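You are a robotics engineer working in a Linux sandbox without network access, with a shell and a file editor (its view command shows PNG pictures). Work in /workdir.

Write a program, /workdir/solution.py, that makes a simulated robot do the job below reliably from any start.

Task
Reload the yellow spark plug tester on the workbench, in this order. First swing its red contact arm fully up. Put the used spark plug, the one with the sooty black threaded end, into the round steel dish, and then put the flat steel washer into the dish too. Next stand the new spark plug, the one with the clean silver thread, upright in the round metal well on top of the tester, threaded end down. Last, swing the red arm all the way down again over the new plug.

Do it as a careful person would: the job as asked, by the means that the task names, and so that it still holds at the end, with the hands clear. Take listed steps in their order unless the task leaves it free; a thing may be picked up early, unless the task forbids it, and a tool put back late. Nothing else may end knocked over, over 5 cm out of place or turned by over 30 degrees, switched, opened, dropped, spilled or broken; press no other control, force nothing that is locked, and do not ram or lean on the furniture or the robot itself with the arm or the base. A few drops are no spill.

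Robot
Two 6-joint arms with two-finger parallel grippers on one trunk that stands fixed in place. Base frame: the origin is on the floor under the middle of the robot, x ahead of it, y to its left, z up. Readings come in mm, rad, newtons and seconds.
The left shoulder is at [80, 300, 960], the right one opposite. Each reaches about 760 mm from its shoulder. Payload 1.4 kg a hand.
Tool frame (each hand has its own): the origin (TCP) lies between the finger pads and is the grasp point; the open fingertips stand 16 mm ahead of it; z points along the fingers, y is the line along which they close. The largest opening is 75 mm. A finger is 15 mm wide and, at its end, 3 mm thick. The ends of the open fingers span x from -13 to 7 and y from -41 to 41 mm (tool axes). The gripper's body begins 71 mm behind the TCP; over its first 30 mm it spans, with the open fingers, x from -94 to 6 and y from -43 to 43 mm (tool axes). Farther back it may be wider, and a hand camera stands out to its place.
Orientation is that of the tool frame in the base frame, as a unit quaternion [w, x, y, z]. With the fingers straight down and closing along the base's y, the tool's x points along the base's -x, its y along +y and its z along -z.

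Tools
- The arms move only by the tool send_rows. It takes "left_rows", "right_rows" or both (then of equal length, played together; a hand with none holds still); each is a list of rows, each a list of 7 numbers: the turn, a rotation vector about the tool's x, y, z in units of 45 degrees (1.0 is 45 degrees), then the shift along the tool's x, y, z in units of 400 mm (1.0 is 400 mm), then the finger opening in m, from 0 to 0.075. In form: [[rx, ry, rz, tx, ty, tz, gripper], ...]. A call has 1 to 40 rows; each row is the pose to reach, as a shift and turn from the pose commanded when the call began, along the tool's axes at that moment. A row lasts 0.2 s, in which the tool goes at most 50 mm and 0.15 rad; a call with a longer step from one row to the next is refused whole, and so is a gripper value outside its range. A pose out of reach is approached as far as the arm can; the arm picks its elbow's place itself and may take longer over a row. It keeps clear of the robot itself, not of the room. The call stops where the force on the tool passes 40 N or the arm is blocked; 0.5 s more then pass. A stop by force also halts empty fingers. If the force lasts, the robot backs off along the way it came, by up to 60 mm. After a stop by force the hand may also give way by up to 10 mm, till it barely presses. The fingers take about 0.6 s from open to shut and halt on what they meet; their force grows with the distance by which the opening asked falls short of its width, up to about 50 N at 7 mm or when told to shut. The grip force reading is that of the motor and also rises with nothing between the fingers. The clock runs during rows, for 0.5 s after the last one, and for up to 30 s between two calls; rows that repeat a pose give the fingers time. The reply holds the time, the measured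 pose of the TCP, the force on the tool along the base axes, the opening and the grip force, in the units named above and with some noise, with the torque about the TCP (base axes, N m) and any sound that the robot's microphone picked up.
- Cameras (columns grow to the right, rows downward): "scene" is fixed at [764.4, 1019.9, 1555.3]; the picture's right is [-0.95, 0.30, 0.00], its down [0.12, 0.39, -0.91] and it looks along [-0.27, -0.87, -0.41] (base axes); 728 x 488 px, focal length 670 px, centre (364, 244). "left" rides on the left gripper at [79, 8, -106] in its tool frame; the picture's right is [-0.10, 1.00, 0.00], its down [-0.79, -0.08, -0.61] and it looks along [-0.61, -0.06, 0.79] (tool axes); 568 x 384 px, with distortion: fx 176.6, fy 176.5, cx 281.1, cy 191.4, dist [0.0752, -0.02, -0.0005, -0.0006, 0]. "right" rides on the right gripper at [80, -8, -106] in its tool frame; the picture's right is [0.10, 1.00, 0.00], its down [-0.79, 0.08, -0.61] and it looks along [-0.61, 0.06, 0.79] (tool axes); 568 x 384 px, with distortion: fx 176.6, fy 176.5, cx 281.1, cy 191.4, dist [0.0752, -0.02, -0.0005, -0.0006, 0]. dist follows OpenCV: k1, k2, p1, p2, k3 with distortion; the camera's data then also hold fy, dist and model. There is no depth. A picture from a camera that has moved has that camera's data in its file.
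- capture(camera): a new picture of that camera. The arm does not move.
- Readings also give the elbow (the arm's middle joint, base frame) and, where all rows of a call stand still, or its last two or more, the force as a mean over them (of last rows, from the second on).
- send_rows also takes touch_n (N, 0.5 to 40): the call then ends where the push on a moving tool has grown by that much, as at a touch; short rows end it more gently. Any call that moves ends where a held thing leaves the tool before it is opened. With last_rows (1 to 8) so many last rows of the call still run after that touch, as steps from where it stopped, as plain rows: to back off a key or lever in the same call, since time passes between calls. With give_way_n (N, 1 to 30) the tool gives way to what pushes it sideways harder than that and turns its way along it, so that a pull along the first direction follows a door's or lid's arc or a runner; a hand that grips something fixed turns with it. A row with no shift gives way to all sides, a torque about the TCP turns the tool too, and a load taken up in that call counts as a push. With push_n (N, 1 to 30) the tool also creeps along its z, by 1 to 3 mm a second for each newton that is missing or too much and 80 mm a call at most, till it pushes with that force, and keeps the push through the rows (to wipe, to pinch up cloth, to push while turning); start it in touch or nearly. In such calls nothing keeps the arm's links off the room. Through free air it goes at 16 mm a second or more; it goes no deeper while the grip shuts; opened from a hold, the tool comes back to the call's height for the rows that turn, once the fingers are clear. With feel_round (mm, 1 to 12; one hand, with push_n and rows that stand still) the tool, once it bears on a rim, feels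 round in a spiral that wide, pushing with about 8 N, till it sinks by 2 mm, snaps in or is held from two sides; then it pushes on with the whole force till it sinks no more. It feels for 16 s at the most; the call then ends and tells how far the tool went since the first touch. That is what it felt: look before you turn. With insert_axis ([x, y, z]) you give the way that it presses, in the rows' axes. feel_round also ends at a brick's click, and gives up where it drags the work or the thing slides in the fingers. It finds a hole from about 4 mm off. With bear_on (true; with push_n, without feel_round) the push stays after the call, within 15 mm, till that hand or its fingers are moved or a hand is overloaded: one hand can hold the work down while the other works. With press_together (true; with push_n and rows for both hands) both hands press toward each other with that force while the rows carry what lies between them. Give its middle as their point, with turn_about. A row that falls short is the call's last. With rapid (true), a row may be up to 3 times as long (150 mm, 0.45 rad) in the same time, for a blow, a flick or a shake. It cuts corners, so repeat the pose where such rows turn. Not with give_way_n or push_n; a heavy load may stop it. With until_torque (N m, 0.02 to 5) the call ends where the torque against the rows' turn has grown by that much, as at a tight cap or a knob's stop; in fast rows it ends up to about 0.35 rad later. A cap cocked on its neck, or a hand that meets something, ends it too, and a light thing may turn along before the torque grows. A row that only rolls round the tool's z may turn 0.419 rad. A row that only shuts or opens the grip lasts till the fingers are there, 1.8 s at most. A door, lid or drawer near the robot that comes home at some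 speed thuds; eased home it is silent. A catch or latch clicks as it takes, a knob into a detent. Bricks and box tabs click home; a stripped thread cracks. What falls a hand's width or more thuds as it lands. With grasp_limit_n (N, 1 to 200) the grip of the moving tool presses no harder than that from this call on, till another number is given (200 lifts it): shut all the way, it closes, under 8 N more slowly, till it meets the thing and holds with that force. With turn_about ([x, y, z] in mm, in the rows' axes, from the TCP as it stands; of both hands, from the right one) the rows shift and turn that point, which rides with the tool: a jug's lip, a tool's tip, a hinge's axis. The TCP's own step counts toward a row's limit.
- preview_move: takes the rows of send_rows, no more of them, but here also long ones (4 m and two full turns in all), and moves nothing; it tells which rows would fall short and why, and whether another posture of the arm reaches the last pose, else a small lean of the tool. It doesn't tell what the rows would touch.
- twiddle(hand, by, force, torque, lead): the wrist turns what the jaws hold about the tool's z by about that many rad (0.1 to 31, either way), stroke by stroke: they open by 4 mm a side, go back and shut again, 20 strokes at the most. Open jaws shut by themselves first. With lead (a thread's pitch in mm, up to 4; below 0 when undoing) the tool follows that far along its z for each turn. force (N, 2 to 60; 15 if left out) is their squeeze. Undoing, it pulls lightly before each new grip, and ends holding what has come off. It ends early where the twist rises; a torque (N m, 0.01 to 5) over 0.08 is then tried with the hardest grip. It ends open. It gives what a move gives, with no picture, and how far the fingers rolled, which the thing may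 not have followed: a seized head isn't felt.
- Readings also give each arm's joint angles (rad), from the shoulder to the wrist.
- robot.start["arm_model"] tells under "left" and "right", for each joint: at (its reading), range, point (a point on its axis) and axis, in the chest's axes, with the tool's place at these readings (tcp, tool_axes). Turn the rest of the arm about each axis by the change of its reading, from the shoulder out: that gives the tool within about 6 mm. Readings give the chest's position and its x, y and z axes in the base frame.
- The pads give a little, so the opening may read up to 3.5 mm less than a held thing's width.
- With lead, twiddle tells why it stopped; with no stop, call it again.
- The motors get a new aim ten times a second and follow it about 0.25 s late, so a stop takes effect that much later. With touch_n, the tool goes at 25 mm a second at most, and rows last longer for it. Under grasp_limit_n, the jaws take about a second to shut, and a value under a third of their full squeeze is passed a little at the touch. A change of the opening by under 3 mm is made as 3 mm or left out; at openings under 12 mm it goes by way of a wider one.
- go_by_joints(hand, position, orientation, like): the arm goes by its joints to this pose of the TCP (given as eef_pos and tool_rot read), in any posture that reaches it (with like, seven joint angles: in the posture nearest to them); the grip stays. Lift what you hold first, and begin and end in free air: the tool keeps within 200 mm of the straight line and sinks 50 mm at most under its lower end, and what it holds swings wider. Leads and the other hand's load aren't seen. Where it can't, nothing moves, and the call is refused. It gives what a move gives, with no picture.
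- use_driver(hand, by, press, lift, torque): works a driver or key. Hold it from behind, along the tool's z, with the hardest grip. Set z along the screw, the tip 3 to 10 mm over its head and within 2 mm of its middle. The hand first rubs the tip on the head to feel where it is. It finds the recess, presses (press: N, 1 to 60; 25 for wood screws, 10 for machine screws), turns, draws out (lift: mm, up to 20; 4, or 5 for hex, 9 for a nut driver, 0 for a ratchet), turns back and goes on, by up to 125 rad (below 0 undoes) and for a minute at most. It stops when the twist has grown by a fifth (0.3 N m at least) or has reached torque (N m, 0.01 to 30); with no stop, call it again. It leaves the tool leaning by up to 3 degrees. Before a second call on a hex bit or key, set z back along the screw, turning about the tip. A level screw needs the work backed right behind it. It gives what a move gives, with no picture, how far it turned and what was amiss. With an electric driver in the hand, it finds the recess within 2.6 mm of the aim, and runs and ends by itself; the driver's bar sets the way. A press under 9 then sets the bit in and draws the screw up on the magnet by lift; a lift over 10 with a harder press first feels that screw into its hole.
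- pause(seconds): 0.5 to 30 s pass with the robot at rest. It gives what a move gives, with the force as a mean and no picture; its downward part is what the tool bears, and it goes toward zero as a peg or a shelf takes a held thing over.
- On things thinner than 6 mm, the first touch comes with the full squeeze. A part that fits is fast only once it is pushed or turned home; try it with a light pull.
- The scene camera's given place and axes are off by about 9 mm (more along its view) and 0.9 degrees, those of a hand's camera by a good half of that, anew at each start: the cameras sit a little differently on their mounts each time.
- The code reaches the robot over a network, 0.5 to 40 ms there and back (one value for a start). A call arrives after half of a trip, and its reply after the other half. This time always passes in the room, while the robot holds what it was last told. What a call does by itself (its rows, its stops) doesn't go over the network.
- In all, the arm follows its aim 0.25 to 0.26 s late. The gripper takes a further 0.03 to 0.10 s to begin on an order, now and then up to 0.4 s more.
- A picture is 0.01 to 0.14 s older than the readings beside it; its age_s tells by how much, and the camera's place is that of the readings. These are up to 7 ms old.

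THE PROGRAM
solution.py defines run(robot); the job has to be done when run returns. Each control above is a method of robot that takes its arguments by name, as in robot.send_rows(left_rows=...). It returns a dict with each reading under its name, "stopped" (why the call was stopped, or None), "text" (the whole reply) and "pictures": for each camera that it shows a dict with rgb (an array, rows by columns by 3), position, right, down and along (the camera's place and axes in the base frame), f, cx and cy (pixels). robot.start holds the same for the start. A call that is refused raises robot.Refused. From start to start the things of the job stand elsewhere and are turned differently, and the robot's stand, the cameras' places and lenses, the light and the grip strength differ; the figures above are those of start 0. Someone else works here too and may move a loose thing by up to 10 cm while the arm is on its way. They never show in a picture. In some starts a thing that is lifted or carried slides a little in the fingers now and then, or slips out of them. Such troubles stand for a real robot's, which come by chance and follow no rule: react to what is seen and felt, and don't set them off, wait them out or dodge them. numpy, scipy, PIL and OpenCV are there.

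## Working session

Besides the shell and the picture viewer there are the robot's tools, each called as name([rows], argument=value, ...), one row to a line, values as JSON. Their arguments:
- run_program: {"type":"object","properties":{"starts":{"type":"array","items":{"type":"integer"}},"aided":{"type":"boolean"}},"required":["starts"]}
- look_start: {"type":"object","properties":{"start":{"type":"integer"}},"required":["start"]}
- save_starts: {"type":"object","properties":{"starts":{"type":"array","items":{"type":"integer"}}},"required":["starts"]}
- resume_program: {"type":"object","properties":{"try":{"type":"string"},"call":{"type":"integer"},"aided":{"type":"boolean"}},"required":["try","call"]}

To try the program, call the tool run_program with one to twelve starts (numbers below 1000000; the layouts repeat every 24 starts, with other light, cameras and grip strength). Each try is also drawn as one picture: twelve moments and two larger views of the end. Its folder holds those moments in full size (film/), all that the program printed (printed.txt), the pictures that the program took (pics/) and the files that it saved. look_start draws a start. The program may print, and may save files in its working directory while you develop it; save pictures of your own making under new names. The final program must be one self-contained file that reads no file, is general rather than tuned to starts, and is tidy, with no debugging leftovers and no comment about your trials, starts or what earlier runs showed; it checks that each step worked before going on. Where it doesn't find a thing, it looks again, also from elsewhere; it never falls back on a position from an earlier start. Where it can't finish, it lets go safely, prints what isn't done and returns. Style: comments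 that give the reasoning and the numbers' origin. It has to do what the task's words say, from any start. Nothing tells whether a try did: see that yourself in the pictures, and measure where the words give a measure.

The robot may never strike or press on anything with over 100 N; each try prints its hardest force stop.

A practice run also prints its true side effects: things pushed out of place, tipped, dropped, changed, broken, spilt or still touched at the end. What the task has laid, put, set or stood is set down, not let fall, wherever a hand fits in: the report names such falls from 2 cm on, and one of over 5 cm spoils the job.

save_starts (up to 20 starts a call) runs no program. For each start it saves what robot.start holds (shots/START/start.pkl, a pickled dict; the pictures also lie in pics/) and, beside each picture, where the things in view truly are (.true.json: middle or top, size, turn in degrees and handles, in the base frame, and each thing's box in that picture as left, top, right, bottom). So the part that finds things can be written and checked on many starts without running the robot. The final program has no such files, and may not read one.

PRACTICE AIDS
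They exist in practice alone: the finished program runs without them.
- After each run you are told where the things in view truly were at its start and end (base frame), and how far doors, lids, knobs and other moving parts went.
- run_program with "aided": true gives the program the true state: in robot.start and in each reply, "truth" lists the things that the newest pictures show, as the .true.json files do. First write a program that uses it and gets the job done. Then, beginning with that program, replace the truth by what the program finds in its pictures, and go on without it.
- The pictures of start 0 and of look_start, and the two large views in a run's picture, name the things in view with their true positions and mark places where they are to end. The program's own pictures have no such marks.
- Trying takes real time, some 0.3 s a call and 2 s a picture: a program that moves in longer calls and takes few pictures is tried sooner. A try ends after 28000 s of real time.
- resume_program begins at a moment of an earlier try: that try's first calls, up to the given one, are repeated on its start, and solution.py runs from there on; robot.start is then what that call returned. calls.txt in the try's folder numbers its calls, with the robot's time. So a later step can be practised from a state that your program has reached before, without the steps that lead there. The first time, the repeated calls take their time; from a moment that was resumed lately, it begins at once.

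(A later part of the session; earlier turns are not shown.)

View /tmp/wash5.png

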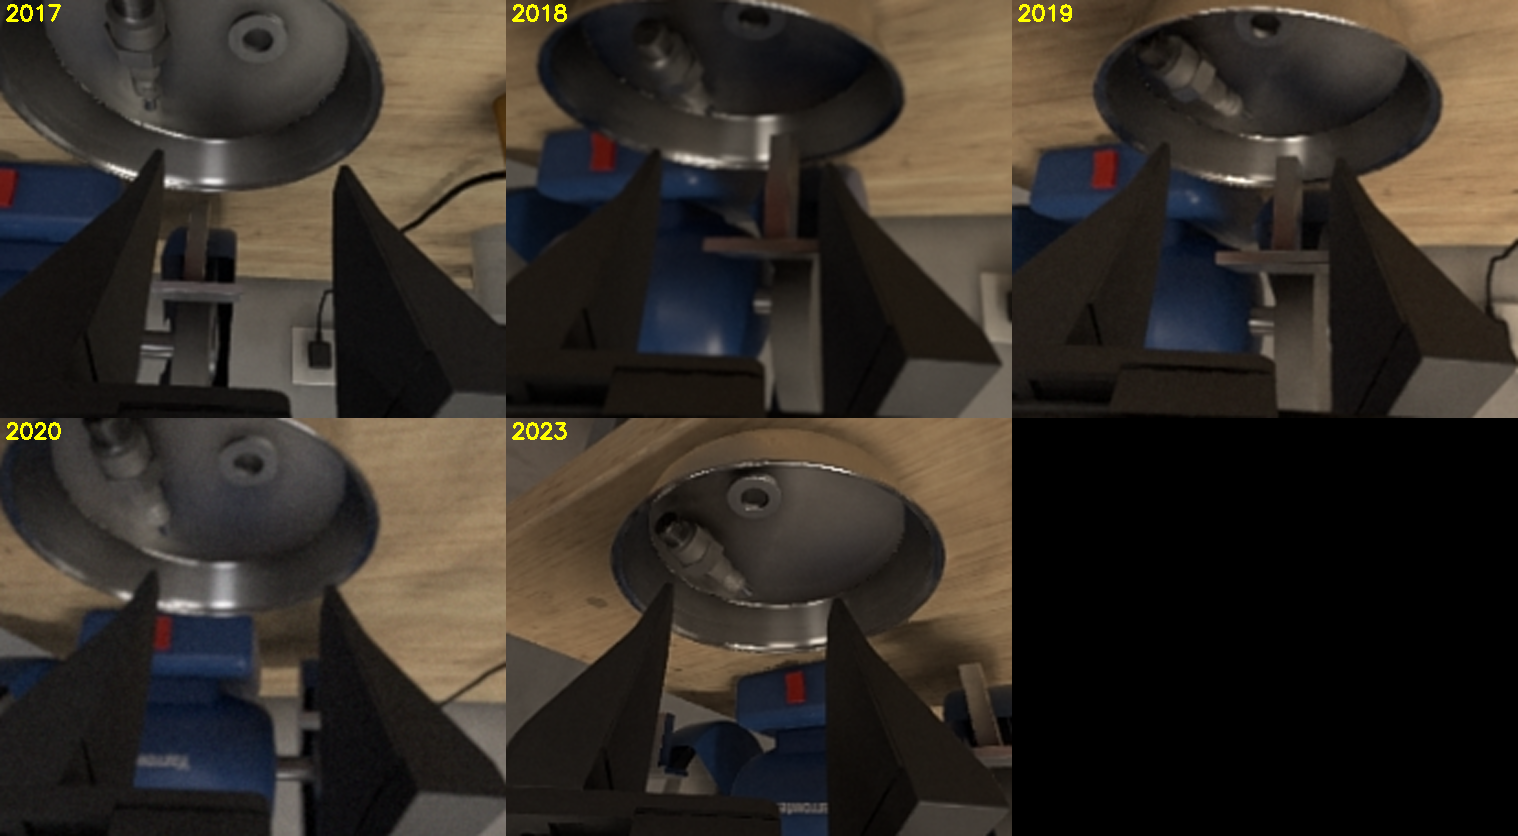

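run_program(starts=[2028,2029,2030,2031,2032,2033,2034,2035,2036,2037,2038,2039], aided=false)

```text
start 2028: the program ran to its end; ended at 344 s after 152 calls; force stops 0; side effects: none; picture: runs/036_start2028/film.png
truly, at the start (base frame, mm): tester contact arm middle [571.0, 35.0, 1035.0], turned to -4.0 degrees (shut 0.0, open 110.0); sooty spark plug middle [571.0, 90.0, 970.0], turned -180.0 degrees; parts dish middle [542.0, -137.0, 921.0], turned 1.0 degrees; washer middle [490.0, -50.0, 901.0], turned -180.0 degrees; new spark plug middle [596.0, 250.0, 910.0], turned 90.0 degrees; tester well top [571.0, 35.0, 959.0], turned 150.0 degrees; cleaner start key middle [634.0, 445.0, 944.0], slid to -0.0 (shut 0.0, open 2.0); bench grinder switch middle [685.0, -310.0, 928.0], turned to -7.0 degrees (shut -7.0, open 7.0); test key middle [598.0, 100.0, 960.0], slid to -0.0 (shut 0.0, open 2.0); spark plug tester middle [580.0, 70.0, 968.0], turned -120.0 degrees; bench grinder wheels middle [760.0, -310.0, 1025.0], turned to 0.0 degrees (shut 0.0, open 180.0); right workbench drawer middle [647.0, 21.0, 778.0], slid to 0.0 (shut 0.0, open 415.0); ultrasonic cleaner middle [723.0, 500.0, 975.0], turned -90.0 degrees; oil measuring cup middle [800.0, 130.0, 943.0], turned 180.0 degrees; sanding block middle [540.0, 720.0, 915.0], turned -100.0 degrees
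truly, at the end (base frame, mm): tester contact arm middle [572.0, 35.0, 1036.0], turned to -1.6 degrees (shut 0.0, open 110.0); sooty spark plug middle [528.0, -165.0, 924.0], turned 109.0 degrees; parts dish middle [542.0, -137.0, 921.0], turned 1.0 degrees; washer middle [516.0, -115.0, 915.0], turned -172.0 degrees; new spark plug middle [573.0, 35.0, 994.0], turned 106.0 degrees; tester well top [572.0, 35.0, 959.0], turned 150.0 degrees; bench grinder switch middle [685.0, -310.0, 928.0], turned to -7.0 degrees (shut -7.0, open 7.0); cleaner start key middle [634.0, 445.0, 944.0], slid to -0.0 (shut 0.0, open 2.0); test key middle [598.0, 100.0, 960.0], slid to -0.0 (shut 0.0, open 2.0); spark plug tester middle [581.0, 70.0, 968.0], turned -120.0 degrees; bench grinder wheels middle [760.0, -310.0, 1025.0], turned to 0.0 degrees (shut 0.0, open 180.0); cleaner lid middle [719.0, 500.0, 1054.0], turned to -0.0 degrees (shut 0.0, open 105.0)
truly, parts that move: tester contact arm turns from 0 (shut) to 110 (open) degrees: -4 at the start, -4 to 110 on the way, -1.6 at the end; cleaner start key slides from 0 (shut) to 2 (open) mm: -0 at the start, -0 to -0 on the way, -0 at the end; bench grinder switch turns from -7 (shut) to 7 (open) degrees: -7 at the start, -7 to -7 on the way, -7 at the end; test key slides from 0 (shut) to 2 (open) mm: -0 at the start, -0 to -0 on the way, -0 at the end; bench grinder wheels turns from 0 (shut) to 180 (open) degrees: 0 at the start, 0 to 0 on the way, 0 at the end; right workbench drawer slides from 0 (shut) to 415 (open) mm: 0 at the start, 0 to 0 on the way, 0 at the end; cleaner lid turns from 0 (shut) to 105 (open) degrees: -0 at the start, -0 to -0 on the way, -0 at the end
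The tester is reloaded.

start 2029: the program ran to its end; ended at 392 s after 184 calls; force stops 0; side effects: none; picture: runs/036_start2029/film.png
truly, at the start (base frame, mm): tester contact arm middle [571.0, -15.0, 1035.0], turned to -4.0 degrees (shut 0.0, open 110.0); sooty spark plug middle [571.0, 40.0, 970.0], turned -180.0 degrees; parts dish middle [610.0, -305.0, 921.0], turned -8.0 degrees; washer middle [616.0, -97.0, 901.0], turned 60.0 degrees; new spark plug middle [596.0, 200.0, 910.0], turned 90.0 degrees; tester well top [571.0, -15.0, 959.0], turned 150.0 degrees; test key middle [598.0, 50.0, 960.0], slid to -0.0 (shut 0.0, open 2.0); spark plug tester middle [580.0, 20.0, 968.0], turned -120.0 degrees; ultrasonic cleaner middle [723.0, 450.0, 975.0], turned -90.0 degrees; right workbench drawer middle [647.0, -29.0, 778.0], slid to 0.0 (shut 0.0, open 415.0); cleaner lid middle [719.0, 450.0, 1054.0], turned to -0.0 degrees (shut 0.0, open 105.0); sanding block middle [540.0, 670.0, 915.0], turned -100.0 degrees; bench grinder wheels middle [760.0, -360.0, 1025.0], turned to 0.0 degrees (shut 0.0, open 180.0)
truly, at the end (base frame, mm): tester contact arm middle [572.0, -16.0, 1036.0], turned to -2.1 degrees (shut 0.0, open 110.0); sooty spark plug middle [595.0, -330.0, 924.0], turned 112.0 degrees; parts dish middle [610.0, -305.0, 921.0], turned -8.0 degrees; new spark plug middle [573.0, -16.0, 994.0], turned 99.0 degrees; tester well top [572.0, -16.0, 959.0], turned 150.0 degrees; cleaner start key middle [634.0, 395.0, 944.0], slid to -0.0 (shut 0.0, open 2.0); bench grinder switch middle [685.0, -360.0, 928.0], turned to -7.0 degrees (shut -7.0, open 7.0); test key middle [598.0, 50.0, 960.0], slid to -0.0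 (shut 0.0, open 2.0); bench grinder wheels middle [760.0, -360.0, 1025.0], turned to 0.0 degrees (shut 0.0, open 180.0); spark plug tester middle [580.0, 19.0, 968.0], turned -120.0 degrees; cleaner lid middle [719.0, 450.0, 1054.0], turned to -0.0 degrees (shut 0.0, open 105.0); ultrasonic cleaner middle [723.0, 450.0, 975.0], turned -90.0 degrees
truly, parts that move: tester contact arm turns from 0 (shut) to 110 (open) degrees: -4 at the start, -4 to 110 on the way, -2.1 at the end; test key slides from 0 (shut) to 2 (open) mm: -0 at the start, -0 to -0 on the way, -0 at the end; right workbench drawer slides from 0 (shut) to 415 (open) mm: 0 at the start, 0 to 0 on the way, 0 at the end; cleaner lid turns from 0 (shut) to 105 (open) degrees: -0 at the start, -0 to -0 on the way, -0 at the end; bench grinder wheels turns from 0 (shut) to 180 (open) degrees: 0 at the start, 0 to 0 on the way, 0 at the end; cleaner start key slides from 0 (shut) to 2 (open) mm: -0 at the start, -0 to -0 on the way, -0 at the end; bench grinder switch turns from -7 (shut) to 7 (open) degrees: -7 at the start, -7 to -7 on the way, -7 at the end
Trying to put the washer into the dish: the washer slipped out of the fingers.
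The tester is reloaded.

start 2030: the program ran to its end; ended at 348 s after 156 calls; force stops 0; side effects: none; picture: runs/036_start2030/film.png
truly, at the start (base frame, mm): tester contact arm middle [571.0, 35.0, 1035.0], turned to -4.0 degrees (shut 0.0, open 110.0); sooty spark plug middle [571.0, 90.0, 970.0], turned -180.0 degrees; parts dish middle [584.0, -192.0, 921.0], turned 40.0 degrees; washer middle [462.0, 45.0, 901.0], turned 38.0 degrees; new spark plug middle [596.0, 250.0, 910.0], turned 90.0 degrees; tester well top [571.0, 35.0, 959.0], turned 150.0 degrees; cleaner start key middle [634.0, 445.0, 944.0], slid to -0.0 (shut 0.0, open 2.0); test key middle [598.0, 100.0, 960.0], slid to -0.0 (shut 0.0, open 2.0); bench grinder switch middle [685.0, -310.0, 928.0], turned to -7.0 degrees (shut -7.0, open 7.0); spark plug tester middle [580.0, 70.0, 968.0], turned -120.0 degrees; bench grinder wheels middle [760.0, -310.0, 1025.0], turned to 0.0 degrees (shut 0.0, open 180.0); right workbench drawer middle [647.0, 21.0, 778.0], slid to 0.0 (shut 0.0, open 415.0); ultrasonic cleaner middle [723.0, 500.0, 975.0], turned -90.0 degrees; cleaner lid middle [719.0, 500.0, 1054.0], turned to -0.0 degrees (shut 0.0, open 105.0); oil measuring cup middle [800.0, 130.0, 943.0], turned 180.0 degrees; sanding block middle [540.0, 720.0, 915.0], turned -100.0 degrees
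truly, at the end (base frame, mm): tester contact arm middle [572.0, 34.0, 1036.0], turned to -2.0 degrees (shut 0.0, open 110.0); sooty spark plug middle [565.0, -216.0, 924.0], turned 91.0 degrees; parts dish middle [584.0, -192.0, 921.0], turned 40.0 degrees; washer middle [561.0, -181.0, 915.0], turned 54.0 degrees; new spark plug middle [573.0, 34.0, 994.0], turned 78.0 degrees; tester well top [572.0, 34.0, 959.0], turned 150.0 degrees; cleaner start key middle [634.0, 445.0, 944.0], slid to -0.0 (shut 0.0, open 2.0); test key middle [598.0, 100.0, 960.0], slid to -0.0 (shut 0.0, open 2.0); spark plug tester middle [581.0, 69.0, 968.0], turned -120.0 degrees; bench grinder switch middle [685.0, -310.0, 928.0], turned to -7.0 degrees (shut -7.0, open 7.0); cleaner lid middle [719.0, 500.0, 1054.0], turned to -0.0 degrees (shut 0.0, open 105.0); ultrasonic cleaner middle [723.0, 500.0, 975.0], turned -90.0 degrees; bench grinder wheels middle [760.0, -310.0, 1025.0], turned to 0.0 degrees (shut 0.0, open 180.0)
truly, parts that move: tester contact arm turns from 0 (shut) to 110 (open) degrees: -4 at the start, -4 to 110 on the way, -2 at the end; cleaner start key slides from 0 (shut) to 2 (open) mm: -0 at the start, -0 to -0 on the way, -0 at the end; test key slides from 0 (shut) to 2 (open) mm: -0 at the start, -0 to -0 on the way, -0 at the end; bench grinder switch turns from -7 (shut) to 7 (open) degrees: -7 at the start, -7 to -7 on the way, -7 at the end; bench grinder wheels turns from 0 (shut) to 180 (open) degrees: 0 at the start, 0 to 0 on the way, 0 at the end; right workbench drawer slides from 0 (shut) to 415 (open) mm: 0 at the start, 0 to 0 on the way, 0 at the end; cleaner lid turns from 0 (shut) to 105 (open) degrees: -0 at the start, -0 to -0 on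 the way, -0 at the end
The tester is reloaded.

start 2031: the program ran to its end; ended at 357 s after 161 calls; force stops 0; side effects: none; picture: runs/036_start2031/film.png
truly, at the start (base frame, mm): tester contact arm middle [571.0, -15.0, 1035.0], turned to -4.0 degrees (shut 0.0, open 110.0); sooty spark plug middle [571.0, 40.0, 970.0], turned -180.0 degrees; parts dish middle [551.0, -283.0, 921.0], turned 94.0 degrees; washer middle [462.0, -121.0, 901.0], turned 16.0 degrees; new spark plug middle [596.0, 200.0, 910.0], turned 90.0 degrees; tester well top [571.0, -15.0, 959.0], turned 150.0 degrees; cleaner start key middle [634.0, 395.0, 944.0], slid to -0.0 (shut 0.0, open 2.0); test key middle [598.0, 50.0, 960.0], slid to -0.0 (shut 0.0, open 2.0); spark plug tester middle [580.0, 20.0, 968.0], turned -120.0 degrees; ultrasonic cleaner middle [723.0, 450.0, 975.0], turned -90.0 degrees; cleaner lid middle [719.0, 450.0, 1054.0], turned to -0.0 degrees (shut 0.0, open 105.0); sanding block middle [540.0, 670.0, 915.0], turned -100.0 degrees; right workbench drawer middle [647.0, -29.0, 778.0], slid to 0.0 (shut 0.0, open 415.0)
truly, at the end (base frame, mm): tester contact arm middle [571.0, -15.0, 1036.0], turned to -1.6 degrees (shut 0.0, open 110.0); sooty spark plug middle [539.0, -306.0, 924.0], turned 103.0 degrees; parts dish middle [551.0, -283.0, 921.0], turned 94.0 degrees; washer middle [514.0, -270.0, 915.0], turned -15.0 degrees; new spark plug middle [572.0, -15.0, 994.0], turned 102.0 degrees; tester well top [571.0, -15.0, 959.0], turned 150.0 degrees; cleaner start key middle [634.0, 395.0, 944.0], slid to -0.0 (shut 0.0, open 2.0); bench grinder switch middle [685.0, -360.0, 928.0], turned to -7.0 degrees (shut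 -7.0, open 7.0); test key middle [598.0, 50.0, 960.0], slid to -0.0 (shut 0.0, open 2.0); cleaner lid middle [719.0, 450.0, 1054.0], turned to -0.0 degrees (shut 0.0, open 105.0); spark plug tester middle [580.0, 20.0, 968.0], turned -120.0 degrees; sanding block middle [540.0, 670.0, 915.0], turned -100.0 degrees; ultrasonic cleaner middle [723.0, 450.0, 975.0], turned -90.0 degrees; bench grinder wheels middle [760.0, -360.0, 1025.0], turned to 0.0 degrees (shut 0.0, open 180.0)
truly, parts that move: tester contact arm turns from 0 (shut) to 110 (open) degrees: -4 at the start, -4 to 110 on the way, -1.6 at the end; cleaner start key slides from 0 (shut) to 2 (open) mm: -0 at the start, -0 to -0 on the way, -0 at the end; test key slides from 0 (shut) to 2 (open) mm: -0 at the start, -0 to -0 on the way, -0 at the end; cleaner lid turns from 0 (shut) to 105 (open) degrees: -0 at the start, -0 to -0 on the way, -0 at the end; right workbench drawer slides from 0 (shut) to 415 (open) mm: 0 at the start, 0 to 0 on the way, 0 at the end; bench grinder switch turns from -7 (shut) to 7 (open) degrees: -7 at the start, -7 to -7 on the way, -7 at the end; bench grinder wheels turns from 0 (shut) to 180 (open) degrees: 0 at the start, 0 to 0 on the way, 0 at the end
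The tester is reloaded.

start 2032: the program ran to its end; ended at 342 s after 150 calls; force stops 0; side effects: none; picture: runs/036_start2032/film.png
truly, at the start (base frame, mm): tester contact arm middle [571.0, 35.0, 1035.0], turned to -4.0 degrees (shut 0.0, open 110.0); sooty spark plug middle [571.0, 90.0, 970.0], turned -180.0 degrees; parts dish middle [534.0, -222.0, 921.0], turned 138.0 degrees; washer middle [459.0, -45.0, 901.0], turned 0.0 degrees; new spark plug middle [596.0, 250.0, 910.0], turned 90.0 degrees; tester well top [571.0, 35.0, 959.0], turned 150.0 degrees; cleaner start key middle [634.0, 445.0, 944.0], slid to -0.0 (shut 0.0, open 2.0); test key middle [598.0, 100.0, 960.0], slid to -0.0 (shut 0.0, open 2.0); spark plug tester middle [580.0, 70.0, 968.0], turned -120.0 degrees; ultrasonic cleaner middle [723.0, 500.0, 975.0], turned -90.0 degrees; right workbench drawer middle [647.0, 21.0, 778.0], slid to 0.0 (shut 0.0, open 415.0); cleaner lid middle [719.0, 500.0, 1054.0], turned to -0.0 degrees (shut 0.0, open 105.0); oil measuring cup middle [800.0, 130.0, 943.0], turned 180.0 degrees; sanding block middle [540.0, 720.0, 915.0], turned -100.0 degrees
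truly, at the end (base frame, mm): tester contact arm middle [571.0, 35.0, 1036.0], turned to -2.1 degrees (shut 0.0, open 110.0); sooty spark plug middle [523.0, -248.0, 924.0], turned 99.0 degrees; parts dish middle [534.0, -222.0, 921.0], turned 138.0 degrees; washer middle [499.0, -215.0, 915.0], turned -41.0 degrees; new spark plug middle [572.0, 35.0, 994.0], turned 110.0 degrees; tester well top [571.0, 35.0, 959.0], turned 150.0 degrees; bench grinder switch middle [685.0, -310.0, 928.0], turned to -7.0 degrees (shut -7.0, open 7.0); cleaner start key middle [634.0, 445.0, 944.0], slid to -0.0 (shut 0.0, open 2.0); test key middle [598.0, 100.0, 960.0], slid to -0.0 (shut 0.0, open 2.0); spark plug tester middle [580.0, 70.0, 968.0], turned -120.0 degrees; bench grinder wheels middle [760.0, -310.0, 1025.0], turned to 0.0 degrees (shut 0.0, open 180.0)
truly, parts that move: tester contact arm turns from 0 (shut) to 110 (open) degrees: -4 at the start, -4 to 110 on the way, -2.1 at the end; cleaner start key slides from 0 (shut) to 2 (open) mm: -0 at the start, -0 to -0 on the way, -0 at the end; test key slides from 0 (shut) to 2 (open) mm: -0 at the start, -0 to -0 on the way, -0 at the end; right workbench drawer slides from 0 (shut) to 415 (open) mm: 0 at the start, 0 to 0 on the way, 0 at the end; cleaner lid turns from 0 (shut) to 105 (open) degrees: -0 at the start, -0 to -0 on the way, -0 at the end; bench grinder switch turns from -7 (shut) to 7 (open) degrees: -7 at the start, -7 to -7 on the way, -7 at the end; bench grinder wheels turns from 0 (shut) to 180 (open) degrees: 0 at the start, 0 to 0 on the way, 0 at the end
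The tester is reloaded.

start 2033: the program ran to its end; ended at 420 s after 186 calls; force stops 0; side effects: none; picture: runs/036_start2033/film.png
truly, at the start (base frame, mm): tester contact arm middle [571.0, -15.0, 1035.0], turned to -4.0 degrees (shut 0.0, open 110.0); sooty spark plug middle [571.0, 40.0, 970.0], turned -180.0 degrees; parts dish middle [542.0, -214.0, 921.0], turned 82.0 degrees; washer middle [553.0, -102.0, 901.0], turned -110.0 degrees; new spark plug middle [596.0, 200.0, 910.0], turned 90.0 degrees; tester well top [571.0, -15.0, 959.0], turned 150.0 degrees; cleaner start key middle [634.0, 395.0, 944.0], slid to -0.0 (shut 0.0, open 2.0); test key middle [598.0, 50.0, 960.0], slid to -0.0 (shut 0.0, open 2.0); spark plug tester middle [580.0, 20.0, 968.0], turned -120.0 degrees; ultrasonic cleaner middle [723.0, 450.0, 975.0], turned -90.0 degrees; bench grinder switch middle [685.0, -360.0, 928.0], turned to -7.0 degrees (shut -7.0, open 7.0); cleaner lid middle [719.0, 450.0, 1054.0], turned to -0.0 degrees (shut 0.0, open 105.0); sanding block middle [540.0, 670.0, 915.0], turned -100.0 degrees; right workbench drawer middle [647.0, -29.0, 778.0], slid to 0.0 (shut 0.0, open 415.0)
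truly, at the end (base frame, mm): tester contact arm middle [571.0, -16.0, 1036.0], turned to -1.9 degrees (shut 0.0, open 110.0); sooty spark plug middle [530.0, -241.0, 924.0], turned 103.0 degrees; parts dish middle [542.0, -214.0, 921.0], turned 82.0 degrees; washer middle [507.0, -205.0, 915.0], turned -112.0 degrees; new spark plug middle [572.0, -15.0, 994.0], turned 101.0 degrees; tester well top [571.0, -16.0, 959.0], turned 150.0 degrees; cleaner start key middle [634.0, 395.0, 944.0], slid to -0.0 (shut 0.0, open 2.0); bench grinder switch middle [685.0, -360.0, 928.0], turned to -7.0 degrees (shut -7.0, open 7.0); test key middle [598.0, 50.0, 960.0], slid to -0.0 (shut 0.0, open 2.0); spark plug tester middle [580.0, 20.0, 968.0], turned -120.0 degrees; bench grinder wheels middle [760.0, -360.0, 1025.0], turned to 0.0 degrees (shut 0.0, open 180.0); cleaner lid middle [719.0, 450.0, 1054.0], turned to -0.0 degrees (shut 0.0, open 105.0); ultrasonic cleaner middle [723.0, 450.0, 975.0], turned -90.0 degrees; sanding block middle [540.0, 670.0, 915.0], turned -100.0 degrees
truly, parts that move: tester contact arm turns from 0 (shut) to 110 (open) degrees: -4 at the start, -4 to 110 on the way, -1.9 at the end; cleaner start key slides from 0 (shut) to 2 (open) mm: -0 at the start, -0 to -0 on the way, -0 at the end; test key slides from 0 (shut) to 2 (open) mm: -0 at the start, -0 to -0 on the way, -0 at the end; bench grinder switch turns from -7 (shut) to 7 (open) degrees: -7 at the start, -7 to -7 on the way, -7 at the end; cleaner lid turns from 0 (shut) to 105 (open) degrees: -0 at the start, -0 to -0 on the way, -0 at the end; right workbench drawer slides from 0 (shut) to 415 (open) mm: 0 at the start, 0 to 0 on the way, 0 at the end; bench grinder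 wheels turns from 0 (shut) to 180 (open) degrees: 0 at the start, 0 to 0 on the way, 0 at the end
Trying to stand the new plug in the well: the left hand can't get there with the new plug.
The tester is reloaded.

start 2034: the program ran to its end; ended at 363 s after 166 calls; force stops 0; side effects: none; picture: runs/036_start2034/film.png
truly, at the start (base frame, mm): tester contact arm middle [621.0, 35.0, 1035.0], turned to -4.0 degrees (shut 0.0, open 110.0); sooty spark plug middle [621.0, 90.0, 970.0], turned -180.0 degrees; parts dish middle [562.0, -118.0, 921.0], turned 7.0 degrees; washer middle [514.0, 1.0, 901.0], turned 94.0 degrees; new spark plug middle [646.0, 250.0, 910.0], turned 90.0 degrees; tester well top [621.0, 35.0, 959.0], turned 150.0 degrees; cleaner start key middle [684.0, 445.0, 944.0], slid to -0.0 (shut 0.0, open 2.0); test key middle [648.0, 100.0, 960.0], slid to -0.0 (shut 0.0, open 2.0); spark plug tester middle [630.0, 70.0, 968.0], turned -120.0 degrees; bench grinder switch middle [735.0, -310.0, 928.0], turned to -7.0 degrees (shut -7.0, open 7.0); right workbench drawer middle [697.0, 21.0, 778.0], slid to 0.0 (shut 0.0, open 415.0); ultrasonic cleaner middle [773.0, 500.0, 975.0], turned -90.0 degrees; bench grinder wheels middle [810.0, -310.0, 1025.0], turned to 0.0 degrees (shut 0.0, open 180.0)
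truly, at the end (base frame, mm): tester contact arm middle [622.0, 35.0, 1036.0], turned to -2.2 degrees (shut 0.0, open 110.0); sooty spark plug middle [548.0, -144.0, 924.0], turned 98.0 degrees; parts dish middle [562.0, -118.0, 921.0], turned 8.0 degrees; washer middle [542.0, -106.0, 915.0], turned 161.0 degrees; new spark plug middle [623.0, 34.0, 993.0], turned 76.0 degrees; tester well top [622.0, 35.0, 959.0], turned 150.0 degrees; cleaner start key middle [684.0, 445.0, 944.0], slid to -0.0 (shut 0.0, open 2.0); test key middle [649.0, 100.0, 960.0], slid to -0.0 (shut 0.0, open 2.0); spark plug tester middle [631.0, 70.0, 968.0], turned -120.0 degrees; bench grinder switch middle [735.0, -310.0, 928.0], turned to -7.0 degrees (shut -7.0, open 7.0)
truly, parts that move: tester contact arm turns from 0 (shut) to 110 (open) degrees: -4 at the start, -4 to 110 on the way, -2.2 at the end; cleaner start key slides from 0 (shut) to 2 (open) mm: -0 at the start, -0 to -0 on the way, -0 at the end; test key slides from 0 (shut) to 2 (open) mm: -0 at the start, -0 to -0 on the way, -0 at the end; bench grinder switch turns from -7 (shut) to 7 (open) degrees: -7 at the start, -7 to -7 on the way, -7 at the end; right workbench drawer slides from 0 (shut) to 415 (open) mm: 0 at the start, 0 to 0 on the way, 0 at the end; bench grinder wheels turns from 0 (shut) to 180 (open) degrees: 0 at the start, 0 to 0 on the way, 0 at the end; cleaner lid turns from 0 (shut) to 105 (open) degrees: -0 at the start, -0 to -0 on the way, -0 at the end
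Trying to put the washer into the dish: the right arm stopped in row 7 (right hand): the held thing left the tool; the commanded pose is now the measured one.
Trying to put the washer into the dish: the washer slipped out of the fingers.
The tester is reloaded.

start 2035: the program ran to its end; ended at 341 s after 153 calls; force stops 0; side effects: none; picture: runs/036_start2035/film.png
truly, at the start (base frame, mm): tester contact arm middle [621.0, -15.0, 1035.0], turned to -4.0 degrees (shut 0.0, open 110.0); sooty spark plug middle [621.0, 40.0, 970.0], turned -180.0 degrees; parts dish middle [618.0, -267.0, 921.0], turned -142.0 degrees; washer middle [597.0, -111.0, 901.0], turned 7.0 degrees; new spark plug middle [646.0, 200.0, 910.0], turned 90.0 degrees; tester well top [621.0, -15.0, 959.0], turned 150.0 degrees; cleaner start key middle [684.0, 395.0, 944.0], slid to -0.0 (shut 0.0, open 2.0); bench grinder switch middle [735.0, -360.0, 928.0], turned to -7.0 degrees (shut -7.0, open 7.0); test key middle [648.0, 50.0, 960.0], slid to -0.0 (shut 0.0, open 2.0); spark plug tester middle [630.0, 20.0, 968.0], turned -120.0 degrees; ultrasonic cleaner middle [773.0, 450.0, 975.0], turned -90.0 degrees; sanding block middle [590.0, 670.0, 915.0], turned -100.0 degrees; right workbench drawer middle [697.0, -29.0, 778.0], slid to 0.0 (shut 0.0, open 415.0); cleaner lid middle [769.0, 450.0, 1054.0], turned to -0.0 degrees (shut 0.0, open 105.0); bench grinder wheels middle [810.0, -360.0, 1025.0], turned to 0.0 degrees (shut 0.0, open 180.0)
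truly, at the end (base frame, mm): tester contact arm middle [621.0, -16.0, 1036.0], turned to -2.1 degrees (shut 0.0, open 110.0); sooty spark plug middle [605.0, -295.0, 924.0], turned 91.0 degrees; parts dish middle [618.0, -267.0, 921.0], turned -142.0 degrees; washer middle [596.0, -243.0, 915.0], turned -40.0 degrees; new spark plug middle [622.0, -16.0, 993.0], turned 72.0 degrees; tester well top [622.0, -16.0, 959.0], turned 150.0 degrees; cleaner start key middle [684.0, 395.0, 944.0], slid to -0.0 (shut 0.0, open 2.0); test key middle [648.0, 50.0, 960.0], slid to -0.0 (shut 0.0, open 2.0)
truly, parts that move: tester contact arm turns from 0 (shut) to 110 (open) degrees: -4 at the start, -4 to 110 on the way, -2.1 at the end; cleaner start key slides from 0 (shut) to 2 (open) mm: -0 at the start, -0 to -0 on the way, -0 at the end; bench grinder switch turns from -7 (shut) to 7 (open) degrees: -7 at the start, -7 to -7 on the way, -7 at the end; test key slides from 0 (shut) to 2 (open) mm: -0 at the start, -0 to -0 on the way, -0 at the end; right workbench drawer slides from 0 (shut) to 415 (open) mm: 0 at the start, 0 to 0 on the way, 0 at the end; cleaner lid turns from 0 (shut) to 105 (open) degrees: -0 at the start, -0 to -0 on the way, -0 at the end; bench grinder wheels turns from 0 (shut) to 180 (open) degrees: 0 at the start, 0 to 0 on the way, 0 at the end
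The tester is reloaded.

start 2036: the program ran to its end; ended at 345 s after 156 calls; force stops 0; side effects: none; picture: runs/036_start2036/film.png
truly, at the start (base frame, mm): tester contact arm middle [571.0, -65.0, 1035.0], turned to -4.0 degrees (shut 0.0, open 110.0); sooty spark plug middle [571.0, -10.0, 970.0], turned -180.0 degrees; parts dish middle [534.0, -239.0, 921.0], turned 168.0 degrees; washer middle [470.0, -80.0, 901.0], turned 12.0 degrees; new spark plug middle [596.0, 150.0, 910.0], turned 90.0 degrees; tester well top [571.0, -65.0, 959.0], turned 150.0 degrees; cleaner start key middle [634.0, 345.0, 944.0], slid to -0.0 (shut 0.0, open 2.0); ultrasonic cleaner middle [723.0, 400.0, 975.0], turned -90.0 degrees; sanding block middle [540.0, 620.0, 915.0], turned -100.0 degrees; test key middle [598.0, 0.0, 960.0], slid to -0.0 (shut 0.0, open 2.0); cleaner lid middle [719.0, 400.0, 1054.0], turned to -0.0 degrees (shut 0.0, open 105.0); spark plug tester middle [580.0, -30.0, 968.0], turned -120.0 degrees; bench grinder switch middle [685.0, -410.0, 928.0], turned to -7.0 degrees (shut -7.0, open 7.0); right workbench drawer middle [647.0, -79.0, 778.0], slid to 0.0 (shut 0.0, open 415.0)
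truly, at the end (base frame, mm): tester contact arm middle [571.0, -65.0, 1036.0], turned to -2.1 degrees (shut 0.0, open 110.0); sooty spark plug middle [524.0, -264.0, 924.0], turned 102.0 degrees; parts dish middle [534.0, -239.0, 921.0], turned 168.0 degrees; washer middle [494.0, -227.0, 915.0], turned -44.0 degrees; new spark plug middle [572.0, -66.0, 994.0], turned 96.0 degrees; tester well top [571.0, -65.0, 959.0], turned 150.0 degrees; cleaner start key middle [634.0, 345.0, 944.0], slid to -0.0 (shut 0.0, open 2.0); bench grinder switch middle [685.0, -410.0, 928.0], turned to -7.0 degrees (shut -7.0, open 7.0); cleaner lid middle [719.0, 400.0, 1054.0], turned to -0.0 degrees (shut 0.0, open 105.0); spark plug tester middle [580.0, -30.0, 968.0], turned -120.0 degrees; ultrasonic cleaner middle [723.0, 400.0, 975.0], turned -90.0 degrees; test key middle [598.0, 0.0, 960.0], slid to -0.0 (shut 0.0, open 2.0)
truly, parts that move: tester contact arm turns from 0 (shut) to 110 (open) degrees: -4 at the start, -4 to 110 on the way, -2.1 at the end; cleaner start key slides from 0 (shut) to 2 (open) mm: -0 at the start, -0 to -0 on the way, -0 at the end; test key slides from 0 (shut) to 2 (open) mm: -0 at the start, -0 to -0 on the way, -0 at the end; cleaner lid turns from 0 (shut) to 105 (open) degrees: -0 at the start, -0 to -0 on the way, -0 at the end; bench grinder switch turns from -7 (shut) to 7 (open) degrees: -7 at the start, -7 to -7 on the way, -7 at the end; right workbench drawer slides from 0 (shut) to 415 (open) mm: 0 at the start, 0 to 0 on the way, 0 at the end; bench grinder wheels turns from 0 (shut) to 180 (open) degrees: 0 at the start, 0 to 0 on the way, 0 at the end
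The tester is reloaded.

start 2037: the program ran to its end; ended at 343 s after 154 calls; force stops 0; side effects: none; picture: runs/036_start2037/film.png
truly, at the start (base frame, mm): tester contact arm middle [571.0, 35.0, 1035.0], turned to -4.0 degrees (shut 0.0, open 110.0); sooty spark plug middle [571.0, 90.0, 970.0], turned -180.0 degrees; parts dish middle [567.0, -224.0, 921.0], turned 20.0 degrees; washer middle [460.0, -71.0, 901.0], turned 164.0 degrees; new spark plug middle [596.0, 250.0, 910.0], turned 90.0 degrees; tester well top [571.0, 35.0, 959.0], turned 150.0 degrees; cleaner start key middle [634.0, 445.0, 944.0], slid to -0.0 (shut 0.0, open 2.0); bench grinder switch middle [685.0, -310.0, 928.0], turned to -7.0 degrees (shut -7.0, open 7.0); test key middle [598.0, 100.0, 960.0], slid to -0.0 (shut 0.0, open 2.0); spark plug tester middle [580.0, 70.0, 968.0], turned -120.0 degrees; bench grinder wheels middle [760.0, -310.0, 1025.0], turned to 0.0 degrees (shut 0.0, open 180.0); right workbench drawer middle [647.0, 21.0, 778.0], slid to 0.0 (shut 0.0, open 415.0); ultrasonic cleaner middle [723.0, 500.0, 975.0], turned -90.0 degrees; cleaner lid middle [719.0, 500.0, 1054.0], turned to -0.0 degrees (shut 0.0, open 105.0); oil measuring cup middle [800.0, 130.0, 943.0], turned 180.0 degrees
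truly, at the end (base frame, mm): tester contact arm middle [572.0, 34.0, 1036.0], turned to -1.9 degrees (shut 0.0, open 110.0); sooty spark plug middle [553.0, -250.0, 924.0], turned 102.0 degrees; parts dish middle [567.0, -224.0, 921.0], turned 21.0 degrees; washer middle [528.0, -210.0, 915.0], turned 142.0 degrees; new spark plug middle [572.0, 34.0, 994.0], turned 99.0 degrees; tester well top [572.0, 34.0, 959.0], turned 151.0 degrees; cleaner start key middle [634.0, 445.0, 944.0], slid to -0.0 (shut 0.0, open 2.0); test key middle [598.0, 100.0, 960.0], slid to -0.0 (shut 0.0, open 2.0); spark plug tester middle [581.0, 69.0, 968.0], turned -119.0 degrees; bench grinder switch middle [685.0, -310.0, 928.0], turned to -7.0 degrees (shut -7.0, open 7.0); cleaner lid middle [719.0, 500.0, 1054.0], turned to -0.0 degrees (shut 0.0, open 105.0); ultrasonic cleaner middle [723.0, 500.0, 975.0], turned -90.0 degrees
truly, parts that move: tester contact arm turns from 0 (shut) to 110 (open) degrees: -4 at the start, -4 to 110 on the way, -1.9 at the end; cleaner start key slides from 0 (shut) to 2 (open) mm: -0 at the start, -0 to -0 on the way, -0 at the end; bench grinder switch turns from -7 (shut) to 7 (open) degrees: -7 at the start, -7 to -7 on the way, -7 at the end; test key slides from 0 (shut) to 2 (open) mm: -0 at the start, -0 to -0 on the way, -0 at the end; bench grinder wheels turns from 0 (shut) to 180 (open) degrees: 0 at the start, 0 to 0 on the way, 0 at the end; right workbench drawer slides from 0 (shut) to 415 (open) mm: 0 at the start, 0 to 0 on the way, 0 at the end; cleaner lid turns from 0 (shut) to 105 (open) degrees: -0 at the start, -0 to -0 on the way, -0 at the end
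The tester is reloaded.

start 2038: the program ran to its end; ended at 353 s after 157 calls; force stops 0; side effects: none; picture: runs/036_start2038/film.png
truly, at the start (base frame, mm): tester contact arm middle [571.0, -15.0, 1035.0], turned to -4.0 degrees (shut 0.0, open 110.0); sooty spark plug middle [571.0, 40.0, 970.0], turned -180.0 degrees; parts dish middle [515.0, -303.0, 921.0], turned 175.0 degrees; washer middle [467.0, -85.0, 901.0], turned 97.0 degrees; new spark plug middle [596.0, 200.0, 910.0], turned 90.0 degrees; tester well top [571.0, -15.0, 959.0], turned 150.0 degrees; cleaner start key middle [634.0, 395.0, 944.0], slid to -0.0 (shut 0.0, open 2.0); test key middle [598.0, 50.0, 960.0], slid to -0.0 (shut 0.0, open 2.0); spark plug tester middle [580.0, 20.0, 968.0], turned -120.0 degrees; ultrasonic cleaner middle [723.0, 450.0, 975.0], turned -90.0 degrees; cleaner lid middle [719.0, 450.0, 1054.0], turned to -0.0 degrees (shut 0.0, open 105.0); right workbench drawer middle [647.0, -29.0, 778.0], slid to 0.0 (shut 0.0, open 415.0)
truly, at the end (base frame, mm): tester contact arm middle [572.0, -16.0, 1036.0], turned to -2.2 degrees (shut 0.0, open 110.0); sooty spark plug middle [501.0, -331.0, 924.0], turned 91.0 degrees; parts dish middle [515.0, -303.0, 921.0], turned 175.0 degrees; washer middle [480.0, -291.0, 915.0], turned 36.0 degrees; new spark plug middle [573.0, -15.0, 993.0], turned 79.0 degrees; tester well top [572.0, -16.0, 959.0], turned 151.0 degrees; cleaner start key middle [634.0, 395.0, 944.0], slid to -0.0 (shut 0.0, open 2.0); bench grinder switch middle [685.0, -360.0, 928.0], turned to -7.0 degrees (shut -7.0, open 7.0); cleaner lid middle [719.0, 450.0, 1054.0], turned to -0.0 degrees (shut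 0.0, open 105.0); test key middle [598.0, 50.0, 960.0], slid to -0.0 (shut 0.0, open 2.0); ultrasonic cleaner middle [723.0, 450.0, 975.0], turned -90.0 degrees; spark plug tester middle [581.0, 19.0, 968.0], turned -119.0 degrees
truly, parts that move: tester contact arm turns from 0 (shut) to 110 (open) degrees: -4 at the start, -4 to 110 on the way, -2.2 at the end; cleaner start key slides from 0 (shut) to 2 (open) mm: -0 at the start, -0 to -0 on the way, -0 at the end; test key slides from 0 (shut) to 2 (open) mm: -0 at the start, -0 to -0 on the way, -0 at the end; cleaner lid turns from 0 (shut) to 105 (open) degrees: -0 at the start, -0 to -0 on the way, -0 at the end; right workbench drawer slides from 0 (shut) to 415 (open) mm: 0 at the start, 0 to 0 on the way, 0 at the end; bench grinder switch turns from -7 (shut) to 7 (open) degrees: -7 at the start, -7 to -7 on the way, -7 at the end; bench grinder wheels turns from 0 (shut) to 180 (open) degrees: 0 at the start, 0 to 0 on the way, 0 at the end
The tester is reloaded.

start 2039: the program ran to its end; ended at 355 s after 163 calls; force stops 0; side effects: none; picture: runs/036_start2039/film.png
truly, at the start (base frame, mm): tester contact arm middle [571.0, -65.0, 1035.0], turned to -4.0 degrees (shut 0.0, open 110.0); sooty spark plug middle [571.0, -10.0, 970.0], turned -180.0 degrees; parts dish middle [550.0, -328.0, 921.0], turned -80.0 degrees; washer middle [620.0, -205.0, 901.0], turned -178.0 degrees; new spark plug middle [596.0, 150.0, 910.0], turned 90.0 degrees; tester well top [571.0, -65.0, 959.0], turned 150.0 degrees; cleaner start key middle [634.0, 345.0, 944.0], slid to -0.0 (shut 0.0, open 2.0); ultrasonic cleaner middle [723.0, 400.0, 975.0], turned -90.0 degrees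; sanding block middle [540.0, 620.0, 915.0], turned -100.0 degrees; test key middle [598.0, 0.0, 960.0], slid to -0.0 (shut 0.0, open 2.0); cleaner lid middle [719.0, 400.0, 1054.0], turned to -0.0 degrees (shut 0.0, open 105.0); spark plug tester middle [580.0, -30.0, 968.0], turned -120.0 degrees; bench grinder switch middle [685.0, -410.0, 928.0], turned to -7.0 degrees (shut -7.0, open 7.0); right workbench drawer middle [647.0, -79.0, 778.0], slid to 0.0 (shut 0.0, open 415.0)
truly, at the end (base frame, mm): tester contact arm middle [572.0, -66.0, 1036.0], turned to -2.2 degrees (shut 0.0, open 110.0); sooty spark plug middle [539.0, -357.0, 924.0], turned 104.0 degrees; parts dish middle [550.0, -328.0, 921.0], turned -80.0 degrees; washer middle [527.0, -317.0, 915.0], turned -163.0 degrees; new spark plug middle [573.0, -66.0, 993.0], turned 104.0 degrees; tester well top [572.0, -66.0, 959.0], turned 150.0 degrees; cleaner start key middle [634.0, 345.0, 944.0], slid to -0.0 (shut 0.0, open 2.0); bench grinder switch middle [685.0, -410.0, 928.0], turned to -7.0 degrees (shut -7.0, open 7.0); spark plug tester middle [581.0, -30.0, 968.0], turned -120.0 degrees; cleaner lid middle [719.0, 400.0, 1054.0], turned to -0.0 degrees (shut 0.0, open 105.0); bench grinder wheels middle [760.0, -410.0, 1025.0], turned to 0.0 degrees (shut 0.0, open 180.0); ultrasonic cleaner middle [723.0, 400.0, 975.0], turned -90.0 degrees; test key middle [598.0, 0.0, 960.0], slid to -0.0 (shut 0.0, open 2.0)
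truly, parts that move: tester contact arm turns from 0 (shut) to 110 (open) degrees: -4 at the start, -4 to 110 on the way, -2.2 at the end; cleaner start key slides from 0 (shut) to 2 (open) mm: -0 at the start, -0 to -0 on the way, -0 at the end; test key slides from 0 (shut) to 2 (open) mm: -0 at the start, -0 to -0 on the way, -0 at the end; cleaner lid turns from 0 (shut) to 105 (open) degrees: -0 at the start, -0 to -0 on the way, -0 at the end; bench grinder switch turns from -7 (shut) to 7 (open) degrees: -7 at the start, -7 to -7 on the way, -7 at the end; right workbench drawer slides from 0 (shut) to 415 (open) mm: 0 at the start, 0 to 0 on the way, 0 at the end; bench grinder wheels turns from 0 (shut) to 180 (open) degrees: 0 at the start, 0 to 0 on the way, 0 at the end
Trying to put the washer into the dish: the fingers didn't come down beside the washer.
The tester is reloaded.
```

```bash
cd /workdir && for s in 2029 2033 2034 2039; do echo == $s; ls runs/036_start$s/pics/*.png | xargs -n1 basename | sed 's/.png//' | tr '\n' ' '; echo; done; cmp solution.py runs/036_start2029/solution.py && echo same
```

```text
== 2029
000_left 000_right 000_scene 005_left 007_left 010_left 012_left 016_right 019_right 021_right 024_right 028_left 041_right 044_right 051_right 059_right 072_right 075_right 087_right 090_right 098_right 106_right 108_right 115_right 122_right 132_right 136_left 143_left 158_left 160_left 168_left 175_right 176_left 177_right 179_left 180_right 194_right 196_right 200_left 216_right 
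== 2033
000_left 000_right 000_scene 005_left 007_left 010_left 012_left 016_right 019_right 021_right 024_right 028_left 041_right 044_right 051_right 059_right 070_right 072_right 079_right 086_right 097_right 101_left 107_left 123_left 125_left 132_left 139_right 140_left 141_right 143_left 144_right 160_left 162_left 168_left 176_right 177_left 178_right 180_left 181_right 197_right 199_right 202_left 219_right 
== 2034
000_left 000_right 000_scene 005_left 007_left 010_left 012_left 016_right 019_right 021_right 024_right 028_left 041_right 044_right 051_right 059_right 070_right 072_right 079_right 087_right 090_right 096_right 104_right 114_right 118_left 124_left 139_left 142_left 148_left 155_right 156_left 157_right 160_left 161_right 174_right 176_right 179_left 196_right 
== 2039
000_left 000_right 000_scene 005_left 007_left 010_left 012_left 016_right 019_right 021_right 024_right 028_right 041_right 044_right 051_right 059_right 072_right 075_right 084_right 087_right 094_right 101_right 112_right 116_left 122_left 137_left 140_left 146_left 153_right 154_left 155_right 158_left 159_right 172_right 174_right 176_right 193_right 
same
```

View /workdir/runs/036_start2029/film.png

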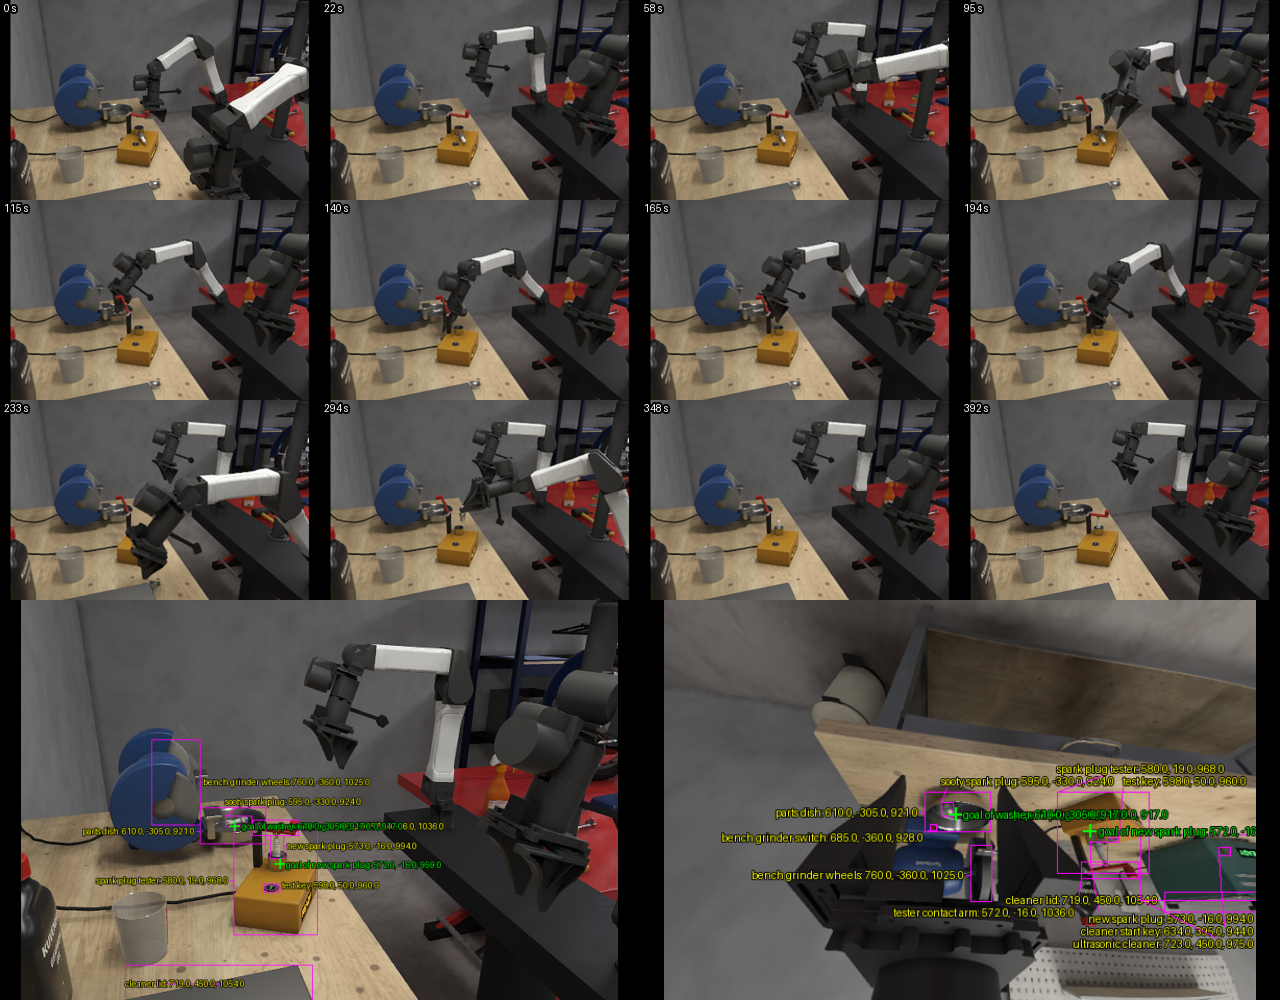

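```bash
cd /workdir && python3 - <<'E'
import cv2, numpy as np
L=[(2029,'132_right'),(2034,'090_right'),(2034,'114_right'),(2033,'141_right'),(2033,'144_right'),(2039,'084_right')]
ims=[]
for s,n in L:
    im=cv2.imread(f'runs/036_start{s}/pics/{n}.png')
    c=im[60:290,150:420]
    c=cv2.resize(c,None,fx=1.9,fy=1.9,interpolation=cv2.INTER_CUBIC)
    cv2.putText(c,f'{s} {n}',(5,20),0,0.7,(0,255,255),2)
    ims.append(c)
cv2.imwrite('/tmp/chk6.png',np.vstack([np.hstack(ims[:3]),np.hstack(ims[3:])]))
E
```

```text
(no output)
```

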